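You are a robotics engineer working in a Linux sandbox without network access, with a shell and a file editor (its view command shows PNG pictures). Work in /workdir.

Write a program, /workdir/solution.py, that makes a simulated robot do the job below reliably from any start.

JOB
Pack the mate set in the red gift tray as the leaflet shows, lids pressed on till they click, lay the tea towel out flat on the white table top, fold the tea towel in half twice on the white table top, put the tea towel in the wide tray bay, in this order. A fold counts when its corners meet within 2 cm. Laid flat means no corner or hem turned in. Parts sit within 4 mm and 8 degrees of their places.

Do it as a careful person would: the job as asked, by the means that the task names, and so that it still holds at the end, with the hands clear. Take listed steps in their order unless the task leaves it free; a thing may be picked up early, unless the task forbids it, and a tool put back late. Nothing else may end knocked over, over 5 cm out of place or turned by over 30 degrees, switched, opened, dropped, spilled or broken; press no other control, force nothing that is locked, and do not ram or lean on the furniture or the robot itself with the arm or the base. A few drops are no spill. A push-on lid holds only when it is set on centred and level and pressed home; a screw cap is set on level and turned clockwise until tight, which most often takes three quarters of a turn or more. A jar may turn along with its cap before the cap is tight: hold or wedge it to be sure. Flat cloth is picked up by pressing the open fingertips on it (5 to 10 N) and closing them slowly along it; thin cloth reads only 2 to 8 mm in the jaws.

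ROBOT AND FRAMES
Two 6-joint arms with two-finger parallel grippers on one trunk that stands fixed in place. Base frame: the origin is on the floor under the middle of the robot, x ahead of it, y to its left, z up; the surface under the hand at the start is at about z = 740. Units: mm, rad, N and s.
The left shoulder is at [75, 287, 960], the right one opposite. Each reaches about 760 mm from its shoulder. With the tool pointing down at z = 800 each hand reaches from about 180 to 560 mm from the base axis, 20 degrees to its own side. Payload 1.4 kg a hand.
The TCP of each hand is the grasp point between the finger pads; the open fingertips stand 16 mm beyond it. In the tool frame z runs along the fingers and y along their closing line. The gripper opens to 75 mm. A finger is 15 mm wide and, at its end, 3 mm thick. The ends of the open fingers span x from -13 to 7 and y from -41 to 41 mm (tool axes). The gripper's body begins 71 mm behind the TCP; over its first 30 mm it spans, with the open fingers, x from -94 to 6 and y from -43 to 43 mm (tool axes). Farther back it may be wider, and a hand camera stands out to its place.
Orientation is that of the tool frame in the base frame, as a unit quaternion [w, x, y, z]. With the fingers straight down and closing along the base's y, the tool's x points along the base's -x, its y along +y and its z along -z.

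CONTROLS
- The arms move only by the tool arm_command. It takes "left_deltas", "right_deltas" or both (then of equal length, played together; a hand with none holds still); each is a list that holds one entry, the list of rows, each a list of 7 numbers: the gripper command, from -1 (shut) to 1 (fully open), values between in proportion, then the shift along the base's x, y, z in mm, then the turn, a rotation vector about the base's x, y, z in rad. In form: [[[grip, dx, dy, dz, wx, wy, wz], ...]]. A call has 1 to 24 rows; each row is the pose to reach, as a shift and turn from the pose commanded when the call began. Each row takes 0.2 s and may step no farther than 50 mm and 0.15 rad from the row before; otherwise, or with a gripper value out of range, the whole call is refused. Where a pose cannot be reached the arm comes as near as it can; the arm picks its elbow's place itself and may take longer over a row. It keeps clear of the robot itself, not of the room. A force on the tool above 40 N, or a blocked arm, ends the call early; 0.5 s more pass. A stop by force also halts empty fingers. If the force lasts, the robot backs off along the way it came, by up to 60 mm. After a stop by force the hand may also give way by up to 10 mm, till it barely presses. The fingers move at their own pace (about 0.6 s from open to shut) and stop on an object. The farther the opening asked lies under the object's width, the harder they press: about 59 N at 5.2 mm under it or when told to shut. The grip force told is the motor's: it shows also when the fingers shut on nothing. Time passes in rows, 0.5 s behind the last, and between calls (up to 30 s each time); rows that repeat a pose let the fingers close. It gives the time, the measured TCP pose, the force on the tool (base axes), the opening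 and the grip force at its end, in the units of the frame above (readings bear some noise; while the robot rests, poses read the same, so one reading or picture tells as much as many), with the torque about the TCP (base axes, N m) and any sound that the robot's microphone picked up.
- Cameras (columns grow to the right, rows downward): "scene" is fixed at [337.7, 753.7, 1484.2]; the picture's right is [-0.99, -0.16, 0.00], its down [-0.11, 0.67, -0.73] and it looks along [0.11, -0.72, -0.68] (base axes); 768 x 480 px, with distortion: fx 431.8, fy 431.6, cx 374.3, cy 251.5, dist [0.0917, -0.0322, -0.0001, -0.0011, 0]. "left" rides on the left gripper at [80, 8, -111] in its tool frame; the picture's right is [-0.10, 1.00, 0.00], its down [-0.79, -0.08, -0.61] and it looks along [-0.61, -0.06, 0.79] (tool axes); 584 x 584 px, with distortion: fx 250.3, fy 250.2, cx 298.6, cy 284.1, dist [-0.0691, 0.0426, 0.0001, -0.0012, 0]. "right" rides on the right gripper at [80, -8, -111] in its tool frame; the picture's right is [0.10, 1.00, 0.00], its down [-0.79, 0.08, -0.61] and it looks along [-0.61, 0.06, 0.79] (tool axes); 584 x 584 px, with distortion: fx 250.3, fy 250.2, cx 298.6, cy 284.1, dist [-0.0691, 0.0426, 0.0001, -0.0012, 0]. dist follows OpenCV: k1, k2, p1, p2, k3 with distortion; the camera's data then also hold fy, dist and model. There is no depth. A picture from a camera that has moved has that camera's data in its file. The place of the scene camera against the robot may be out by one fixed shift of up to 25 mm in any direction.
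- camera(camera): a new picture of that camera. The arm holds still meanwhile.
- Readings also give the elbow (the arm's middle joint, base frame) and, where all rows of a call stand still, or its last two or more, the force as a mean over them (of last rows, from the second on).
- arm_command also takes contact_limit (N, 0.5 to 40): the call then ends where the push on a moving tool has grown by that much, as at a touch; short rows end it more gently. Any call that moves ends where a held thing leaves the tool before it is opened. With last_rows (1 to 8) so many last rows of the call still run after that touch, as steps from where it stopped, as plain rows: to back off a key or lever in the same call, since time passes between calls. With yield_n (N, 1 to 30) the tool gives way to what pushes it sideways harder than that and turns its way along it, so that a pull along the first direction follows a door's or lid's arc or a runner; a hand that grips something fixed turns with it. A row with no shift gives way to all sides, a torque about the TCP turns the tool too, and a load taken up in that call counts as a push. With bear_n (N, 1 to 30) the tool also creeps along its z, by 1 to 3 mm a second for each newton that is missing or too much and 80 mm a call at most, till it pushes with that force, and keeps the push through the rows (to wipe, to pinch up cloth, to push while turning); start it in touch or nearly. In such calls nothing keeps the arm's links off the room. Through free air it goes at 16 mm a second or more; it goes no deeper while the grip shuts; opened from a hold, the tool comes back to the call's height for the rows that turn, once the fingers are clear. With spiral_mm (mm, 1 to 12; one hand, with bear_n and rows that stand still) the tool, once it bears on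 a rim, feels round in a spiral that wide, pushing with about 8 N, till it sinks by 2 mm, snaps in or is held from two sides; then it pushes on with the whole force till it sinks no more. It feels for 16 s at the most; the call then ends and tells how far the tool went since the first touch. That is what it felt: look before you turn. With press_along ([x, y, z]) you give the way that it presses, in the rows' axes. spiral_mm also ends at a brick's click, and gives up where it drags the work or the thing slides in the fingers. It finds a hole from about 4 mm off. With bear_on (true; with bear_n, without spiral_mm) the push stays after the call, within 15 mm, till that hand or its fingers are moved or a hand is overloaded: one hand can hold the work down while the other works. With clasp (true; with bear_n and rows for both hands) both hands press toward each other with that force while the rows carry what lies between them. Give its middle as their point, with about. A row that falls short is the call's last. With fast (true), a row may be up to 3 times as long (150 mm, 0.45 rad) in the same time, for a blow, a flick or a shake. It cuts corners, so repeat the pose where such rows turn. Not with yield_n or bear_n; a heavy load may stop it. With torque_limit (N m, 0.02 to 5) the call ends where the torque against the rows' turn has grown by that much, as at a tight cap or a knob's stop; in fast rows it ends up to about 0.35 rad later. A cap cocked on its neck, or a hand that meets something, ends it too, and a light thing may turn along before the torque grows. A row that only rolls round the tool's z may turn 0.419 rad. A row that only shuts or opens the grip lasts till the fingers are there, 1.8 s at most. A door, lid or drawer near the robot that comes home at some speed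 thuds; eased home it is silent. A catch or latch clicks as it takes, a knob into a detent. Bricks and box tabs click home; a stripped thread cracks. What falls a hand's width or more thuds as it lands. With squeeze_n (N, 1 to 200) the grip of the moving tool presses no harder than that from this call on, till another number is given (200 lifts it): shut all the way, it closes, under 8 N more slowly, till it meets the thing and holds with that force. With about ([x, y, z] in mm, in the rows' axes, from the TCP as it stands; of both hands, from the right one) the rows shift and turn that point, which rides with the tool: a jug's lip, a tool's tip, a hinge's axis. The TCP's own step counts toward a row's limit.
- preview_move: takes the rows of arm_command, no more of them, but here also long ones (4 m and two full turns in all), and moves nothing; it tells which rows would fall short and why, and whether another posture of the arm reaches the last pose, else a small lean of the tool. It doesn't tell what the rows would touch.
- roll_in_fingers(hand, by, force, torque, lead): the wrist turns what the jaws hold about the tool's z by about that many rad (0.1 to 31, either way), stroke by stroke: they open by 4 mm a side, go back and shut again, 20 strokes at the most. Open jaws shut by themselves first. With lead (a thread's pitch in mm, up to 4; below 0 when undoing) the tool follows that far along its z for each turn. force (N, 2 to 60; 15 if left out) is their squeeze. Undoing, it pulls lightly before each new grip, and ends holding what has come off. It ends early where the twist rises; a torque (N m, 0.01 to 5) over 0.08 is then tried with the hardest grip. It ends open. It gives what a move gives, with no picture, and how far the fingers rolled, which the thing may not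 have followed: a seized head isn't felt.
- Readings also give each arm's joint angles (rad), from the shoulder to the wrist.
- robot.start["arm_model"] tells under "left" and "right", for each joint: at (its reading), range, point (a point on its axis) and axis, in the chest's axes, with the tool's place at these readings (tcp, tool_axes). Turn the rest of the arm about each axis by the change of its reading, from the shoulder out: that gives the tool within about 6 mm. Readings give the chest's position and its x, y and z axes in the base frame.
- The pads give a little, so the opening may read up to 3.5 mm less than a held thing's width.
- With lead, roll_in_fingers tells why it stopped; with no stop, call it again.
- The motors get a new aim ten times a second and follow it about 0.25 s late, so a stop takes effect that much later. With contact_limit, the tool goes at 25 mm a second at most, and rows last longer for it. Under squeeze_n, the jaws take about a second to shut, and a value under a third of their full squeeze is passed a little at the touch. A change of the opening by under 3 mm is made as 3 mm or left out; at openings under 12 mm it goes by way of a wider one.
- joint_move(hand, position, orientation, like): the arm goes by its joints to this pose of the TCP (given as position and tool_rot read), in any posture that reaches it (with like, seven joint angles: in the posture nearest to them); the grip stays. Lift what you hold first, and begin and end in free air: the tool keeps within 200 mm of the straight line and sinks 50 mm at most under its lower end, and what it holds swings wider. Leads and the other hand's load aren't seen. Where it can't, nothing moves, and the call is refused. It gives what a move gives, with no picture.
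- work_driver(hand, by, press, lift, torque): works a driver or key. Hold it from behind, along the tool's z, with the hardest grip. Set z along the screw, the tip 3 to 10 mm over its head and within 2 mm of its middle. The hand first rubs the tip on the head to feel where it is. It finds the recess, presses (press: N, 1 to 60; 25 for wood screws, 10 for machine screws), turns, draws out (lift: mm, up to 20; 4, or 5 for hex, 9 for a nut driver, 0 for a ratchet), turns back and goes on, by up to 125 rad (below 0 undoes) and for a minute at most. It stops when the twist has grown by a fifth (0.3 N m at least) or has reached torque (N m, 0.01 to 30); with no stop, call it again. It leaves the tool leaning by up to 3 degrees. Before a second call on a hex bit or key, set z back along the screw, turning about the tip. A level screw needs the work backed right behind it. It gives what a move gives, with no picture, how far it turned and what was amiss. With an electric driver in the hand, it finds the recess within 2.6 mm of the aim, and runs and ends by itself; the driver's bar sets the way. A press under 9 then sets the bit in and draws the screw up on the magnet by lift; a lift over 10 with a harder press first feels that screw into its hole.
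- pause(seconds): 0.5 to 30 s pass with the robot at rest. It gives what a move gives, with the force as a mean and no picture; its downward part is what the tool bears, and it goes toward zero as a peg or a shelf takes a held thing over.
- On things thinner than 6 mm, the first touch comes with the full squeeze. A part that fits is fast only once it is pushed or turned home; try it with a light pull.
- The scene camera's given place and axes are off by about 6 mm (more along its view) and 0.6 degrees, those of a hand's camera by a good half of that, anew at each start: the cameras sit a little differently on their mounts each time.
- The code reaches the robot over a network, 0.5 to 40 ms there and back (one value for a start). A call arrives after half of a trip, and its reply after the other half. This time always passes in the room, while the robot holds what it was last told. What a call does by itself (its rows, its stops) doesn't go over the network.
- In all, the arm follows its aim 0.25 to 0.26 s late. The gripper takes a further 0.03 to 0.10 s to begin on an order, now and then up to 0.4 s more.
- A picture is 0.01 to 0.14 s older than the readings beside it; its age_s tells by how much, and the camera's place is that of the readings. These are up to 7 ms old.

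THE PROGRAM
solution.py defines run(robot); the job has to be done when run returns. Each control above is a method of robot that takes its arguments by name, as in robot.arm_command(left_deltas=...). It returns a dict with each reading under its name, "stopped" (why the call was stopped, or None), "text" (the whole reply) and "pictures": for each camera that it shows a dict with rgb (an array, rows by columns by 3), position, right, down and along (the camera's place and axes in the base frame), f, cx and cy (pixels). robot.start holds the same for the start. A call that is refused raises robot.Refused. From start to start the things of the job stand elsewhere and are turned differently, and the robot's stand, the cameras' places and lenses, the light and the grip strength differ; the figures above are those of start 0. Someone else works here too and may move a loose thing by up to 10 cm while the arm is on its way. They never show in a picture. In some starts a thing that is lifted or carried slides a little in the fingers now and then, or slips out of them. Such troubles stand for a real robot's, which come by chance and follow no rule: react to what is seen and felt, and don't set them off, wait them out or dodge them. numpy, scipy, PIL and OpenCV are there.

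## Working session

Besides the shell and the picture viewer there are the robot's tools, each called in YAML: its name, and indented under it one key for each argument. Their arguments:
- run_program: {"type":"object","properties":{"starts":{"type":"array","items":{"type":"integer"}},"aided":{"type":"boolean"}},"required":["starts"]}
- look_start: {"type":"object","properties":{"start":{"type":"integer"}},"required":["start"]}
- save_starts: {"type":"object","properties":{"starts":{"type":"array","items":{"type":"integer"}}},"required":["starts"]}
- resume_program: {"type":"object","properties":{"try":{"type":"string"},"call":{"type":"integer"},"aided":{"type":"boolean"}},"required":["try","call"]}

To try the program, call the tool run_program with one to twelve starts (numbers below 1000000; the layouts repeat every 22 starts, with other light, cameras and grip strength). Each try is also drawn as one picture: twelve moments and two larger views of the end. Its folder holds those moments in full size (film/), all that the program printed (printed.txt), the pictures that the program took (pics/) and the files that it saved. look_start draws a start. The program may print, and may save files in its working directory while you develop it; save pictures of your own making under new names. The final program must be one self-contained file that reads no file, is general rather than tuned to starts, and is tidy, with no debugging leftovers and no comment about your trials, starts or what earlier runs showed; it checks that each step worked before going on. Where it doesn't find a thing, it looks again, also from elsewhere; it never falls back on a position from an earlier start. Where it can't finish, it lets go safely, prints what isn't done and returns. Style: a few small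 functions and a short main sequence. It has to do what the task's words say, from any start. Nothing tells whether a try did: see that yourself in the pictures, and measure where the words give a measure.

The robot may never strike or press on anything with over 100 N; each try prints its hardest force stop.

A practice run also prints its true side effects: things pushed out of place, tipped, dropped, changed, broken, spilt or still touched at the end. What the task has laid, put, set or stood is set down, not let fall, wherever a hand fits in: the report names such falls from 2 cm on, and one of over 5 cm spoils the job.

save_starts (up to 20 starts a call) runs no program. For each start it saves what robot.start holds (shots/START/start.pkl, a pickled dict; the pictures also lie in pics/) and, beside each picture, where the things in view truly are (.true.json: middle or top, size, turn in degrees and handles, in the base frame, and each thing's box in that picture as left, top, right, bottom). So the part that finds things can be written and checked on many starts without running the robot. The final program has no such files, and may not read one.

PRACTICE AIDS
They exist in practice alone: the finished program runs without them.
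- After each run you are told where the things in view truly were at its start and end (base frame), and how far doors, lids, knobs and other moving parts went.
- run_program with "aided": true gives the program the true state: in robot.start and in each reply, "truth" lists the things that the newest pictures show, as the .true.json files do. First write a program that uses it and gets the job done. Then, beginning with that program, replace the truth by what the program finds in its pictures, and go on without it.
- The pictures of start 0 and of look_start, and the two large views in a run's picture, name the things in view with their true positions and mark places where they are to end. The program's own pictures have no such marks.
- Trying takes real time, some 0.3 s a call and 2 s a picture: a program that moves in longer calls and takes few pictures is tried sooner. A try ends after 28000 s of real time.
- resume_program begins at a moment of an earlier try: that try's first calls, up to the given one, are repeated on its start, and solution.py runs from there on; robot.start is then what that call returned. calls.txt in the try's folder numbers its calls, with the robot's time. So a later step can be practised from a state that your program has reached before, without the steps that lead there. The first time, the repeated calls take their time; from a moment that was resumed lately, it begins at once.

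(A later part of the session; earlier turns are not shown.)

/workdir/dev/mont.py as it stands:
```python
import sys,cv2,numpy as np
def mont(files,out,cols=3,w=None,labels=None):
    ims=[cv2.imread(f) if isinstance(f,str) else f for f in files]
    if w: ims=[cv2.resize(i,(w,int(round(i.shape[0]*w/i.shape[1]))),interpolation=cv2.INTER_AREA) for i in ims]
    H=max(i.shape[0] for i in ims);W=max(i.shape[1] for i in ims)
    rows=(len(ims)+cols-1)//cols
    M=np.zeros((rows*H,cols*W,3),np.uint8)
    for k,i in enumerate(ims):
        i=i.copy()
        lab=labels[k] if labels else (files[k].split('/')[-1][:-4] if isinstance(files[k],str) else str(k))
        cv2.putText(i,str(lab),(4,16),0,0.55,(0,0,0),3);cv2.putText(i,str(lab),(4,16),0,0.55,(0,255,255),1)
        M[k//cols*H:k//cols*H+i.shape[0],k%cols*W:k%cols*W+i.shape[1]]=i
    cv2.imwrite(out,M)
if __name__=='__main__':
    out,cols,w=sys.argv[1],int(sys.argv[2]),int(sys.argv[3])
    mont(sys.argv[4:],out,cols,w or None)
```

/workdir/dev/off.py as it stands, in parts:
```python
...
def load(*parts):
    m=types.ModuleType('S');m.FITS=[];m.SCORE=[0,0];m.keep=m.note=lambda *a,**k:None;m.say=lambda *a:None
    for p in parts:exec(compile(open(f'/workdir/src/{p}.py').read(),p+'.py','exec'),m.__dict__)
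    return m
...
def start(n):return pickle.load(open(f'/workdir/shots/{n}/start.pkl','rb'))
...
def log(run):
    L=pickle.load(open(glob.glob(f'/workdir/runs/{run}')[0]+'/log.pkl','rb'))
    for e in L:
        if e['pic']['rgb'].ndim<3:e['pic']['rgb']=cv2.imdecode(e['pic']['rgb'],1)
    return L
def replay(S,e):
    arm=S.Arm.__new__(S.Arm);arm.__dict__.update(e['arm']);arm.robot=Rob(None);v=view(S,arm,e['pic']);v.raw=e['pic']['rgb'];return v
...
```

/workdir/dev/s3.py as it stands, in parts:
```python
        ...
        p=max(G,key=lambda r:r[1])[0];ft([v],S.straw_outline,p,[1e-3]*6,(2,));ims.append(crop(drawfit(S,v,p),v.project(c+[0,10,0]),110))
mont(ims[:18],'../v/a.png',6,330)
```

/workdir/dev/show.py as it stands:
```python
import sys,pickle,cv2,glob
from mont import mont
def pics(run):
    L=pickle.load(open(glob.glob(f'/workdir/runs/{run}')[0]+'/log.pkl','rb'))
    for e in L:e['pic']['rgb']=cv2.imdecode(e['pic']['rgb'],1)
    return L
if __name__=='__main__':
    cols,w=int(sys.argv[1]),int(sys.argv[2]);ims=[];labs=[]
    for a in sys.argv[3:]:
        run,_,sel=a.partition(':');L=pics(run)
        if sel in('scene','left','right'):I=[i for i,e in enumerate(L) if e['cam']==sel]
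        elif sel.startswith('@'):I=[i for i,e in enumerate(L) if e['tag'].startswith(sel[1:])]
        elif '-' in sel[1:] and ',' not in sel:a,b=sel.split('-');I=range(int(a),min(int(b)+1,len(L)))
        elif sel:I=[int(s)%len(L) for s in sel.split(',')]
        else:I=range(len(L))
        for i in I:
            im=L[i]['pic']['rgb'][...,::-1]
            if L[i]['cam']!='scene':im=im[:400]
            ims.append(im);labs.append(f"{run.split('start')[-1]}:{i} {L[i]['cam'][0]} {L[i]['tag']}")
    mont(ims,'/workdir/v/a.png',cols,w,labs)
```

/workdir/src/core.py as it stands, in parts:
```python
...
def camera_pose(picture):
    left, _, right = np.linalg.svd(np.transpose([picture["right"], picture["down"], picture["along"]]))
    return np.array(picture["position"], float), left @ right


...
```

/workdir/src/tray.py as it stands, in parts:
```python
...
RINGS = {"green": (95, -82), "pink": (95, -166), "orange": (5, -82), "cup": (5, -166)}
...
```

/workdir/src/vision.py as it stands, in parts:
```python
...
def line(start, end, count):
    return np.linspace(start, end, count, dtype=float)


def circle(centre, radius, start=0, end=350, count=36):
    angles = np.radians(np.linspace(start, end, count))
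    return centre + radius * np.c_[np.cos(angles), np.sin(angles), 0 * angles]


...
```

run_program:
  starts: [0,3,7,12]
  aided: true

```text
start 0: the program ran to its end; ended at 235 s after 208 calls; force stops 0; side effects: none; picture: runs/011_start0/film.png
truly, at the start (base frame, mm): green yerba tin middle [650.0, -295.0, 789.0], turned -90.0 degrees; pink sugar tin middle [650.0, -375.0, 789.0], turned -90.0 degrees; orange coffee tin middle [650.0, -215.0, 789.0], turned -90.0 degrees; wooden mate cup middle [675.0, -500.0, 785.0], turned 43.0 degrees; steel drinking straw middle [567.0, -509.0, 770.0], turned -90.0 degrees; green tin lid middle [568.0, -215.0, 754.0], turned -90.0 degrees; pink tin lid middle [568.0, -295.0, 754.0], turned -90.0 degrees; orange tin lid middle [568.0, -375.0, 754.0], turned -90.0 degrees; tea towel middle [382.0, 142.0, 766.0], its own corners [[357.0, 121.0, 741.0], [512.0, 183.0, 741.0], [450.0, 93.0, 749.0], [258.0, 61.0, 741.0]], 17% lying open; white table top top [570.0, -90.0, 740.0], turned -90.0 degrees; wide tray bay top [360.0, -301.0, 745.0], turned -90.0 degrees; red gift tray middle [360.0, -390.0, 757.0], turned -90.0 degrees; mate set board middle [610.0, -390.0, 758.0], turned -90.0 degrees
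truly, at the end (base frame, mm): green yerba tin middle [456.0, -472.0, 788.0], turned -114.0 degrees; pink sugar tin middle [454.0, -556.0, 788.0], turned -70.0 degrees; wooden mate cup middle [364.0, -556.0, 784.0], turned 75.0 degrees; steel drinking straw middle [269.0, -514.0, 769.0], turned -91.0 degrees; green tin lid middle [456.0, -472.0, 831.0], turned -122.0 degrees; pink tin lid middle [454.0, -556.0, 831.0], turned -131.0 degrees; orange tin lid middle [364.0, -472.0, 831.0], turned -113.0 degrees; tea towel middle [382.0, 142.0, 766.0], its own corners [[357.0, 121.0, 741.0], [512.0, 183.0, 741.0], [450.0, 93.0, 749.0], [258.0, 61.0, 741.0]], 17% lying open; white table top top [570.0, -90.0, 740.0], turned -90.0 degrees; wide tray bay top [360.0, -301.0, 745.0], turned -90.0 degrees; mate set leaflet middle [830.0, 24.0, 873.0], turned -96.0 degrees; mate set board middle [610.0, -390.0, 758.0], turned -90.0 degrees; red gift tray middle [360.0, -390.0, 757.0], turned -90.0 degrees

start 3: the program ran to its end; ended at 291 s after 236 calls; force stops 0; side effects: none; picture: runs/011_start3/film.png
truly, at the start (base frame, mm): green yerba tin middle [656.0, -364.0, 787.0], turned 65.0 degrees; pink sugar tin middle [577.0, -576.0, 789.0], turned 74.0 degrees; orange coffee tin middle [618.0, -161.0, 787.0], turned 132.0 degrees; wooden mate cup middle [600.0, -465.0, 785.0], turned -90.0 degrees; steel drinking straw middle [517.0, -510.0, 770.0], turned -90.0 degrees; green tin lid middle [518.0, -215.0, 754.0], turned -90.0 degrees; pink tin lid middle [518.0, -295.0, 754.0], turned -90.0 degrees; orange tin lid middle [518.0, -375.0, 754.0], turned -90.0 degrees; tea towel middle [360.0, 95.0, 769.0], its own corners [[335.0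, 73.0, 741.0], [496.0, 90.0, 741.0], [413.0, 27.0, 782.0], [222.0, 47.0, 741.0]], 17% lying open; white table top top [520.0, -90.0, 740.0], turned -90.0 degrees; wide tray bay top [310.0, -301.0, 745.0], turned -90.0 degrees; red gift tray middle [310.0, -390.0, 757.0], turned -90.0 degrees; mate set board middle [560.0, -390.0, 758.0], turned -90.0 degrees
truly, at the end (base frame, mm): green yerba tin middle [307.0, -530.0, 788.0], turned -2.0 degrees; pink sugar tin middle [292.0, -613.0, 788.0], turned 39.0 degrees; wooden mate cup middle [204.0, -598.0, 784.0], turned 129.0 degrees; steel drinking straw middle [518.0, -510.0, 770.0], turned -90.0 degrees; green tin lid middle [307.0, -530.0, 831.0], turned -137.0 degrees; pink tin lid middle [292.0, -613.0, 831.0], turned -140.0 degrees; orange tin lid middle [217.0, -514.0, 831.0], turned -123.0 degrees; tea towel middle [360.0, 95.0, 769.0], its own corners [[335.0, 73.0, 741.0], [496.0, 90.0, 741.0], [413.0, 27.0, 782.0], [222.0, 47.0, 741.0]], 17% lying open; white table top top [520.0, -90.0, 740.0], turned -90.0 degrees; wide tray bay top [242.0, -346.0, 745.0], turned -100.0 degrees; red gift tray middle [227.0, -433.0, 757.0], turned -100.0 degrees; mate set board middle [561.0, -390.0, 758.0], turned -90.0 degrees
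olution.py", line 979, in pack_straw
    raise Trouble("the straw does not lie in its clips")
<run_path>.Trouble: the straw does not lie in its clips

start 7: the program ran to its end; ended at 248 s after 209 calls; force stops 0; side effects: none; picture: runs/011_start7/film.png
truly, at the start (base frame, mm): green yerba tin middle [653.0, -193.0, 787.0], turned 25.0 degrees; pink sugar tin middle [600.0, -275.0, 789.0], turned -90.0 degrees; orange coffee tin middle [618.0, -63.0, 787.0], turned 147.0 degrees; wooden mate cup middle [575.0, -405.0, 785.0], turned 17.0 degrees; steel drinking straw middle [517.0, -410.0, 770.0], turned -90.0 degrees; green tin lid middle [518.0, -115.0, 754.0], turned -90.0 degrees; pink tin lid middle [518.0, -195.0, 754.0], turned -90.0 degrees; orange tin lid middle [518.0, -275.0, 754.0], turned -90.0 degrees; tea towel middle [388.0, 191.0, 763.0], its own corners [[368.0, 174.0, 741.0], [525.0, 175.0, 741.0], [434.0, 114.0, 749.0], [222.0, 211.0, 742.0]], 19% lying open; white table top top [520.0, 10.0, 740.0], turned -90.0 degrees; wide tray bay top [310.0, -201.0, 745.0], turned -90.0 degrees; red gift tray middle [310.0, -290.0, 757.0], turned -90.0 degrees; mate set board middle [560.0, -290.0, 758.0], turned -90.0 degrees
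truly, at the end (base frame, mm): green yerba tin middle [405.0, -372.0, 788.0], turned 8.0 degrees; pink sugar tin middle [405.0, -456.0, 788.0], turned -86.0 degrees; orange coffee tin middle [315.0, -373.0, 788.0], turned 161.0 degrees; wooden mate cup middle [315.0, -456.0, 784.0], turned -13.0 degrees; steel drinking straw middle [220.0, -413.0, 769.0], turned -90.0 degrees; green tin lid middle [405.0, -372.0, 831.0], turned -122.0 degrees; pink tin lid middle [405.0, -456.0, 831.0], turned -131.0 degrees; orange tin lid middle [315.0, -373.0, 831.0], turned -115.0 degrees; tea towel middle [388.0, 191.0, 763.0], its own corners [[368.0, 174.0, 741.0], [525.0, 175.0, 741.0], [434.0, 114.0, 749.0], [222.0, 211.0, 742.0]], 19% lying open; white table top top [520.0, 10.0, 740.0], turned -90.0 degrees; wide tray bay top [310.0, -201.0, 745.0], turned -90.0 degrees; red gift tray middle [310.0, -290.0, 757.0], turned -90.0 degrees; mate set board middle [560.0, -290.0, 758.0], turned -90.0 degrees
ion.py", line 755, in handiest
    raise Trouble(f"it is out of the {arm.name} hand's reach")
<run_path>.Trouble: it is out of the right hand's reach

start 12: the program ran to its end; ended at 218 s after 183 calls; force stops 0; side effects: none; picture: runs/011_start12/film.png
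truly, at the start (base frame, mm): green yerba tin middle [600.0, -295.0, 789.0], turned -90.0 degrees; pink sugar tin middle [600.0, -375.0, 789.0], turned -90.0 degrees; orange coffee tin middle [600.0, -215.0, 789.0], turned -90.0 degrees; wooden mate cup middle [656.0, -498.0, 783.0], turned -96.0 degrees; steel drinking straw middle [518.0, -509.0, 770.0], turned -90.0 degrees; green tin lid middle [516.0, -168.0, 753.0], turned 18.0 degrees; pink tin lid middle [518.0, -295.0, 754.0], turned -90.0 degrees; orange tin lid middle [518.0, -375.0, 754.0], turned -90.0 degrees; tea towel middle [409.0, 132.0, 764.0], its own corners [[399.0, 112.0, 741.0], [532.0, 190.0, 741.0], [489.0, 76.0, 741.0], [299.0, 53.0, 741.0]], 18% lying open; white table top top [520.0, -90.0, 740.0], turned -90.0 degrees; wide tray bay top [310.0, -301.0, 745.0], turned -90.0 degrees; red gift tray middle [310.0, -390.0, 757.0], turned -90.0 degrees; mate set board middle [560.0, -390.0, 758.0], turned -90.0 degrees
truly, at the end (base frame, mm): green yerba tin middle [405.0, -472.0, 788.0], turned -114.0 degrees; pink sugar tin middle [406.0, -555.0, 788.0], turned -131.0 degrees; orange coffee tin middle [316.0, -473.0, 788.0], turned -130.0 degrees; wooden mate cup middle [314.0, -556.0, 784.0], turned -37.0 degrees; steel drinking straw middle [219.0, -514.0, 769.0], turned -90.0 degrees; green tin lid middle [405.0, -472.0, 831.0], turned -28.0 degrees; pink tin lid middle [406.0, -555.0, 831.0], turned -91.0 degrees; orange tin lid middle [316.0, -473.0, 831.0], turned -113.0 degrees; tea towel middle [409.0, 132.0, 764.0], its own corners [[399.0, 112.0, 741.0], [532.0, 190.0, 741.0], [489.0, 76.0, 741.0], [299.0, 53.0, 741.0]], 18% lying open; white table top top [520.0, -90.0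, 740.0], turned -90.0 degrees; wide tray bay top [310.0, -301.0, 745.0], turned -90.0 degrees; mate set leaflet middle [771.0, -19.0, 873.0], turned -89.0 degrees; mate set board middle [560.0, -390.0, 758.0], turned -90.0 degrees; red gift tray middle [310.0, -390.0, 757.0], turned -90.0 degrees
```

```bash
cd /workdir; grep -E "^(miss|short|DONE|straw)|>>" runs/011_start0/log.txt | cut -c1-130 | sed 's/tray \[.*//' | head -70; echo; grep -hE "^(short|DONE)" runs/011_start{3,7,12}/log.txt | sed 's/tray \[.*//' | cut -c1-90 | paste - - | head -40
```

```text
miss [  2.7   3.5 -15.2] TRUE [ -2.    5.  -45.5] tilt 10 
miss [ 2.6 -1.1 10. ] TRUE [ -2.    0.  -19.5] tilt 11 
miss [ 3.9 -1.5  4.2] TRUE [ -1.    0.  -25.5] tilt 11 
miss [-1.6  0.5 -2. ] TRUE [ -6.    2.  -31.5] tilt 10 
short 1.8344919464245777
DONE ('tin', 'green') TRUE [-1.   0.  -0.5] tilt 0 
miss [  1.4  -1.5 -10.2] TRUE [ -2.   -2.  -39.5] tilt 9 
miss [-0.6  0.4 12.7] TRUE [ -6.    0.  -16.5] tilt 11 
miss [ 1.5 -0.8  3.3] TRUE [ -4.   -2.  -25.5] tilt 11 
short 1.6259956893890148
DONE ('tin', 'pink') TRUE [ 0.   1.  -0.5] tilt 0 
miss [  1.6  -2.9 -12.9] TRUE [ -2.   -1.  -45.5] tilt 10 
miss [ 1.8 -4.5  7.5] TRUE [ -1.   -3.  -25.5] tilt 10 
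miss [-0.6 -1.3  2.4] TRUE [ -3.    0.  -30.5] tilt 9 
short -0.1687747965302151
DONE ('tin', 'orange') TRUE [ 0.   0.  -0.5] tilt 0 
miss [  3.5   3.9 -13.1] TRUE [  4.   2. -28.] tilt 3 
miss [-1.  -0.8 -0.6] TRUE [  0.  -2. -15.] tilt 1 
    >> ['heard: snap']
short -8.29035579351887
DONE ('lid', 'green') TRUE [-1.  0.  0.] tilt 0 
miss [-0.2  2.6 -9.6] TRUE [  1.   3. -26.] tilt 3 
miss [-1.5  1.2 12.7] TRUE [-1.  0. -3.] tilt 2 
miss [-0.4  0.3 -0.3] TRUE [  1.  -1. -16.] tilt 1 
short -11.024083941929462
miss [10.7 -7.7 -4. ] TRUE [ 11.  -8. -21.] tilt 20 
miss [-1.4  0.4 -3.4] TRUE [ -1.  -1. -20.] tilt 24 
    >> ['heard: snap']
short -9.868319725815354
DONE ('lid', 'pink') TRUE [1. 0. 0.] tilt 0 
miss [  1.2  -1.5 -10.1] TRUE [  1.  -2. -26.] tilt 3 
miss [-0.8 -0.3  0.3] TRUE [  0.  -1. -16.] tilt 1 
    >> ['heard: snap']
short -8.461533535032686
DONE ('lid', 'orange') TRUE [1. 0. 0.] tilt 0 
miss [  1.8  -1.1 -11.9] TRUE [  1.   -1.  -41.5] tilt 1 
miss [ 2.2 -1.8  8.3] TRUE [  1.   -2.  -21.5] tilt 2 
miss [ 2.2 -3.1  3.2] TRUE [  1.   -3.  -26.5] tilt 1 
miss [-1.9  1.  -1.8] TRUE [ -2.    0.  -31.5] tilt 2 
miss [-0.8 -0.1 -1.1] TRUE [ -1.    0.  -30.5] tilt 2 
short -1.6798149537238487
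DONE ('cup', 'cup') TRUE [1.  0.  0.5] tilt 0 
straw [ 579.2 -508.8  770. ] [np.float32(0.5031562), np.float64(0.7903225806451613)]
straw [ 578.1 -511.   770. ] [np.float32(0.4838783), np.float64(0.7285714285714285)]
miss [ -1.6  -0.9 -23.3] [-3.   0.1  7.5] 0.5714285714285714 TRUE [ -1.   -0.5 -26. ] tilt 9 
miss [ 2.3 -1.7 -4.9] [-3.   0.1  7.5] 0.5 TRUE [ 3.  -1.5 -8. ] tilt 9 
miss [ 2.2 -2.  -8.6] [-3.1  0.1  7.6] 0.5952380952380952 TRUE [  2.   -2.5 -12. ] tilt 9 
miss [ -2.1   2.1 -13.1] [-3.   0.1  7.6] 0.5476190476190477 TRUE [ -2.    2.5 -16. ] tilt 9 
miss [ -0.4  -0.6 -12.7] [-3.   0.1  7.6] 0.5 TRUE [  0.   -0.5 -16. ] tilt 9 
DONE straw [ 0.4  1.2 -1.6] [np.float32(0.588697), np.float64(0.6857142857142857)] TRUE [ 1.  -0.5  0. ] tilt 9 

short -0.17000725767513813	DONE ('tin', 'green') TRUE [ 0.   0.  -0.5] tilt 0 
short -0.011160564204601542	DONE ('tin', 'pink') TRUE [-1.   1.  -0.5] tilt 0 
short -0.5658548121787135	DONE ('tin', 'orange') TRUE [ 0.  -1.  -0.5] tilt 0 
short -10.465938924315424	DONE ('lid', 'green') TRUE [0. 0. 0.] tilt 0 
short -7.363605740575963	short -9.985554572500064
DONE ('lid', 'pink') TRUE [1. 0. 0.] tilt 0 	short -4.616599236725165
DONE ('lid', 'orange') TRUE [0.7 0.4 0. ] tilt 0 	short -0.8789039109885834
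DONE ('cup', 'cup') TRUE [-0.9  0.7  0.5] tilt 0 	DONE straw None [np.float32(0.21338552), np.float64(0.023809523809523808)] TRUE [-401.3  -
DONE straw None [np.float32(0.21679303), np.float64(0.3)] TRUE [-401.3  -30.    -1. ] tilt	DONE straw None [np.float32(0.063623145), np.float64(0.21428571428571427)] TRUE [-401.3  -
DONE straw None [np.float32(0.21904187), np.float64(0.0)] TRUE [-401.3  -30.    -1. ] tilt	DONE straw None [np.float32(4.0371588e-18), np.float64(0.0)] TRUE [-401.3  -30.    -1. ] t
short -0.3327070170544175	DONE ('tin', 'green') TRUE [ 0.   0.  -0.5] tilt 0 
short 0.38823219618302574	DONE ('tin', 'pink') TRUE [ 0.   0.  -0.5] tilt 0 
short -1.0864341990292132	DONE ('tin', 'orange') TRUE [ 0.   0.  -0.5] tilt 0 
short -4.864982162628962	DONE ('lid', 'green') TRUE [0. 0. 0.] tilt 0 
short -7.798457440664947	DONE ('lid', 'pink') TRUE [0. 0. 0.] tilt 0 
short -4.056186032481264	DONE ('lid', 'orange') TRUE [0. 1. 0.] tilt 0 
short -0.8072105275078911	DONE ('cup', 'cup') TRUE [0.  0.  0.5] tilt 0 
DONE straw [4.1 1.6 1.3] [np.float32(0.6007258), np.float64(0.5)] TRUE [ 2.  -3.5  0. ] ti	DONE straw [3.9 1.4 0.7] [np.float32(0.632733), np.float64(0.5285714285714286)] TRUE [ 2. 
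DONE straw None [np.float32(0.61089545), np.float64(0.44285714285714284)] TRUE [ 0.  -1.5 	short 1.8641798597660681
DONE ('tin', 'green') TRUE [ 0.  -1.  -0.5] tilt 0 	short 0.1269158809224109
DONE ('tin', 'pink') TRUE [ 0.  -1.  -0.5] tilt 0 	short 0.07212899793785255
DONE ('tin', 'orange') TRUE [-1.   0.  -0.5] tilt 0 	short -9.910663195971097
DONE ('lid', 'green') TRUE [0. 0. 0.] tilt 0 	short -7.669943600381089
DONE ('lid', 'pink') TRUE [-1. -1.  0.] tilt 0 	short -4.568894860289788
DONE ('lid', 'orange') TRUE [-1.  1.  0.] tilt 0 	short -1.9785105180023947
DONE ('cup', 'cup') TRUE [1.  0.  0.5] tilt 0 	DONE straw [-0.4  0.6 -2.2] [np.float32(0.5765967), np.float64(0.7)] TRUE [ 1.  -0.5  0. ]
```

```bash
cd /workdir; grep -nE "^(tray_in|PIC|straw|miss)" runs/011_start3/log.txt | grep -A60 -m1 "hover straw" | cut -c1-120 | head -24;  grep -nE "tray \[" runs/011_start3/log.txt | sed 's/.*tray \[/[/' | uniq -c | head; grep -B8 -A14 -m1 "tray \[2" runs/011_start3/log.txt | cut -c1-150; tail -22 runs/011_start7/log.txt | cut -c1-150 | grep -v "^    "
```

```text
331:PIC 76 right hover straw
332:straw None [np.float32(0.34930906), np.float64(0.3492063492063492)]
335:PIC 77 right done straw
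336:tray_in [ 225.4 -432.5  738.7] [-0.  -0.5 -9.9] 0.63
339:PIC 78 right done straw
341:PIC 79 right done straw
343:PIC 80 right hover straw
344:straw None [np.float32(0.4021326), np.float64(0.37142857142857144)]
347:PIC 81 right done straw
348:tray_in [ 224.  -436.3  739. ] [ -0.2   0.4 -10.4] 0.83
351:PIC 82 right done straw
353:PIC 83 right hover straw
354:straw None [np.float32(0.35805354), np.float64(0.35714285714285715)]
357:PIC 84 right done straw
358:tray_in [ 224.1 -431.7  737.8] [  0.1  -0.4 -10. ] 0.66
361:PIC 85 right done straw
363:PIC 86 right done straw
366:PIC 87 right hover straw
367:straw None [np.float32(0.3563363), np.float64(0.34375)]
370:PIC 88 right done straw
371:tray_in [ 224.3 -433.4  738.8] [  0.   -0.4 -10.2] 0.71
374:PIC 89 right done straw
376:PIC 90 right done straw
379:PIC 91 right hover straw
      1 [ 316.8 -394.2  733. ] 453
      1 [ 317.1 -398.7  744.3] 351
      1 [ 313.1 -397.3  739.1] 407
      1 [ 312.2 -393.6  740.1] 436
     30 [310.0, -390.0] -90.0
     13 [227.0, -433.0] -100.0
tray_in [ 299.3 -396.   751. ] [ -8.6 -29.9   6. ] 0.11
  t180.5 r231 r n3 [ 320.6 -477.5  930. ] e [-1.7  1.5 -0.6] [0.1 0.1 0. ] F [-0.7  0.5 -1. ] op 53.5  
  t182.4 r233 r n7 [ 241.2 -393.3 1030. ] e [ 1.8 -1.1  2.8] [-0.1 -0.7  0. ] F [ 1.8 -0.9  0.6] op 53.5  
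PIC 61 right over lid orange
  t185.2 r237 r n11 [ 221.6 -516.9  879.2] e [ 2.6 -0.9  3.7] [-0.8  0.1  0.6] F [1.3 0.2 0.7] op 53.5  
PIC 62 right over lid orange
in_hand [ 2.2  0.1 28.1] [-0.4  0.4 -0.2] [-0.3 -2.3  0. ] 0.8
tray_in [ 225.1 -439.9  739.2] [ -0.8   0.  -10.3] 0.87
miss [ -7.2  -3.2 -17.9] TRUE [ -7.3  -2.6 -33. ] tilt 1 tray [227.0, -433.0] -100.0
  t186.7 r240 r n3 [ 218.4 -521.8  865.3] e [-1.   0.9 -0.7] [-0.  -0.1 -0.1] F [-0.4  1.2  1.4] op 53.5  
PIC 63 right over lid orange
in_hand [ 2.3 -0.1 27.9] [ 0.1 -0.2 -0.1] [-0.1 -0.2 -0. ] 0.82
tray_in [ 224.1 -439.9  739. ] [ -0.8   0.1 -10.3] 0.89
miss [-0.4 -0.6  0.4] TRUE [ -0.3   0.4 -15. ] tilt 2 tray [227.0, -433.0] -100.0
  t190.0 r245 r n13 [ 217.8 -522.   850.9] e [ 0.7  3.2 -4.6] [ 0.8  0.  -0.7] F [ 0.2 -0.4 27.7] op 53.5  
    >> ['heard: snap']
short -4.616599236725165
  t191.4 r247 r n4 [ 218.4 -518.8  846.3] e [-1.2 -2.1  3.6] [-0.3  0.2 -0.1] F [0.  1.2 0.8] op 53.5  
PIC 64 right in lid orange
true TRUE [-0.3  0.4  0. ] tilt 1 tray [227.0, -433.0] -100.0
  t192.9 r250 r n4 [ 218.  -520.9  850.1] e [-0.4 -0.4 -0.2] [-0.1  0.   0. ] F [1.3 0.2 0.2] op 68.4  
  t194.2 r251 r n4 [ 217.5 -521.3  904.9] e [-0.8  2.2 -2. ] [ 0.5  0.3 -0.1] F [ 0.2 -0.3 -1.7] op 68.4  
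PIC 65 right done lid orange
Traceback (most recent call last):
  File "solution.py", line 1020, in run
  File "solution.py", line 1040, in main
  File "solution.py", line 986, in pack_set
  File "solution.py", line 969, in pack_straw
  File "solution.py", line 931, in take_straw
  File "solution.py", line 914, in straw_grip
  File "solution.py", line 755, in handiest
<run_path>.Trouble: it is out of the right hand's reach
```

```bash
cd /workdir; grep -E "^(miss|DONE straw|straw|PIC.*straw)" runs/011_start7/log.txt | tail -32 | cut -c1-110 | sed 's/np.float..//g' | paste - - ; cd dev; python3 show.py 4 490 011_start3:76,80 '011_start7:@done straw' '011_start12:@leaflet' '011_start0:@leaflet' 
```

```text
straw [ 523.9 -402.1  770. ] [(0.4956689), (0.6428571428571429)]	PIC 69 right hover straw
straw [ 523.8 -401.9  770. ] [(0.47508207), (0.7)]	PIC 70 right over straw
miss [ -0.8   4.8 -23.2] [-4.   0.   6.8] 0.42857142857142855 TRUE [ -1.    3.5 -22. ] tilt 10 tray [310.0, -2	PIC 71 right over straw
miss [ 0.4 -5.  -8.5] [-4.   0.   6.8] 0.38095238095238093 TRUE [ 0.  -6.5 -7. ] tilt 9 tray [310.0, -290.0] -	PIC 72 right over straw
miss [ -1.9   0.3 -10.9] [-4.   0.   6.8] 0.32558139534883723 TRUE [ -3.   -0.5 -11. ] tilt 10 tray [310.0, -2	PIC 73 right over straw
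miss [  1.4   0.4 -12.2] [-4.   0.   6.8] 0.32558139534883723 TRUE [  1.   -1.5 -11. ] tilt 9 tray [310.0, -29	PIC 74 right done straw
DONE straw [4.1 1.6 1.3] [(0.6007258), (0.5)] TRUE [ 2.  -3.5  0. ] tilt 9 tray [310.0, -2	PIC 75 right hover straw
straw [ 223.1 -407.5  769. ] [(0.6272542), (0.5)]	PIC 76 right hover straw
straw None [(0.60956943), (0.42857142857142855)]	PIC 77 right done straw
DONE straw [3.9 1.4 0.7] [(0.632733), (0.5285714285714286)] TRUE [ 2.  -3.5  0. ] tilt 9 t	PIC 78 right hover straw
straw [ 222.7 -408.5  769. ] [(0.6139333), (0.5571428571428572)]	PIC 79 right hover straw
straw [ 223.4 -408.4  768.9] [(0.59974176), (0.5)]	PIC 80 right over straw
miss [  0.7  -1.2 -24.4] [-2.4  0.   7.8] 0.5 TRUE [  1.   -0.5 -22. ] tilt 17 tray [310.0, -290.0] -90.0	PIC 81 right over straw
miss [ 1.6 -0.2 -8. ] [-2.4  0.   7.8] 0.3023255813953488 TRUE [ 2.   0.5 -6. ] tilt 17 tray [310.0, -290.0] -	PIC 82 right over straw
miss [ -0.4  -0.6 -11.1] [-2.4  0.   7.8] 0.3953488372093023 TRUE [ 0.   0.5 -9. ] tilt 17 tray [310.0, -290.0	PIC 83 right done straw
DONE straw None [(0.61089545), (0.44285714285714284)] TRUE [ 0.  -1.5  0. ] tilt 9 tray [3	PIC 84 right done straw
```

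View /workdir/v/a.png

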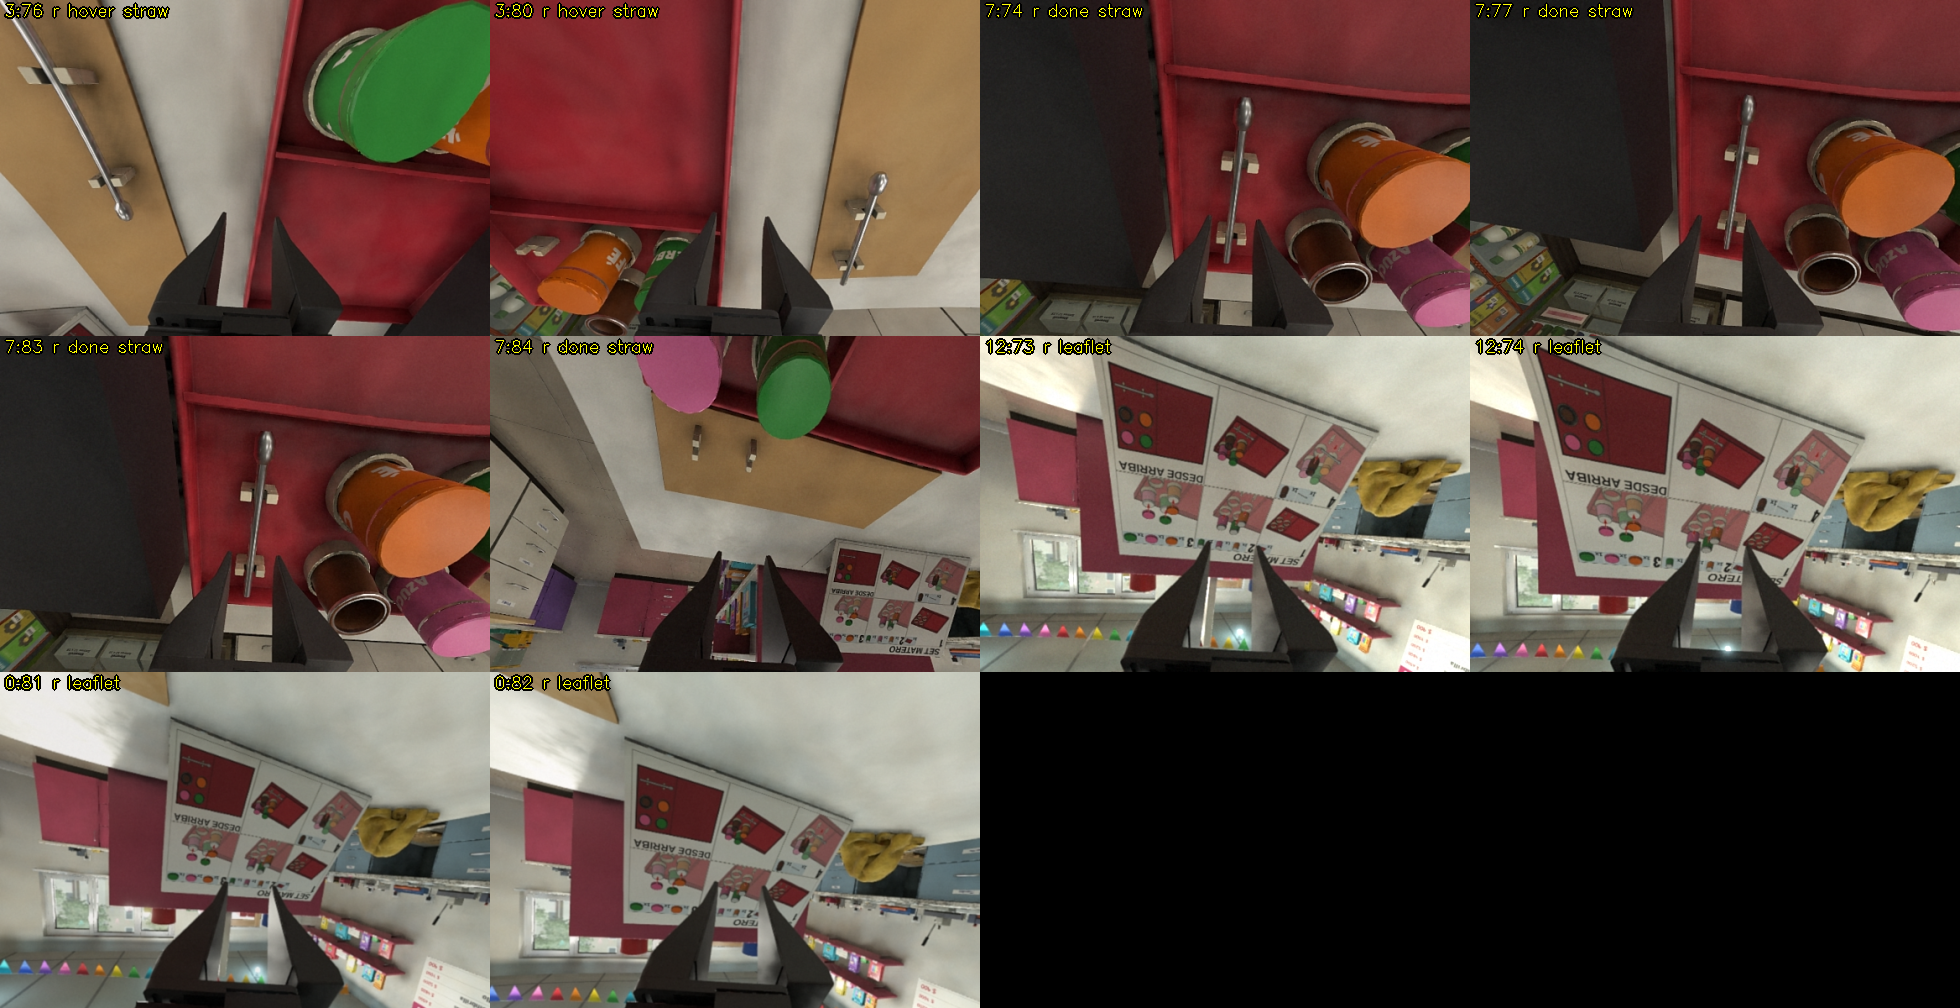

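```bash
cd /workdir/dev; cat > l1.py <<'E'
from off import *
S=load('core','vision','tray','parts')
out=[]
for run,i in(('011_start12',74),('011_start12',73)):
    e=log(run)[i];v=replay(S,e)
    und=cv2.undistort(v.raw,v.lens,v.distortion,None,v.lens*[[2],[2],[1]]) if 0 else None
    mx,my=cv2.initUndistortRectifyMap(v.lens,v.distortion,None,v.lens*[[3],[3],[1]]+[[0,0,0],[0,0,150],[0,0,0]],(1752,1752),cv2.CV_32FC1)
    im=cv2.remap(v.raw,mx,my,cv2.INTER_CUBIC).astype(np.float32);r,g,b=np.moveaxis(np.log(im+4),2,0)
    m=np.uint8((r-g>.55)&(abs(g-b)<.3));m[650:]=0;m[:,:150]=0;m=cv2.morphologyEx(m,cv2.MORPH_CLOSE,np.ones((9,9)))
    c=max(cv2.findContours(m,0,1)[0],key=cv2.contourArea);q=cv2.approxPolyN(cv2.convexHull(c),4).reshape(4,2).astype(np.float32)
    k=q.sum(1).argmin();q=np.roll(q,-k,0);print(q)
    if q[1,0]<q[3,0]:q=q[[0,3,2,1]]
    H=cv2.getPerspectiveTransform(q,np.float32([[0,0],[425*3,0],[425*3,900],[0,900]]))
    o=np.uint8(np.clip(cv2.warpPerspective(im,H,(700,900))*1.7,0,255))[...,::-1].copy()
    for y in(-202,-165.2,-124.5,-90.2,-47):cv2.line(o,(int((y+212.5)*3),100),(int((y+212.5)*3),140),(0,255,255))
    for x,y in S.RINGS.values():cv2.circle(o,(int((y+212.5)*3),(x+150)*3),4,(0,255,255))
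    out.append(o)
mont(out,'../v/a.png',2,500)
p=start(0)['pictures']['scene'];K=np.array([[p['f'],0,p['cx']],[0,p['fy'],p['cy']],[0,0,1]]);P,R=S.camera_pose(p)
for uv in((537,445),(720,475),(497,180)):
    d=R@np.r_[cv2.undistortPoints(np.array([[uv]],float),K,np.array(p['dist']))[0,0],1];print(uv,P+d*(919-P[2])/d[2])
E
python3 l1.py
```

```text
[[249. 203.]
 [713. 351.]
 [691. 635.]
 [318. 559.]]
[[456. 234.]
 [827. 352.]
 [792. 599.]
 [485. 534.]]
(537, 445) [171.  479.5 919. ]
(720, 475) [-36.9 476.9 919. ]
(497, 180) [ 190.5 -129.2  919. ]
```

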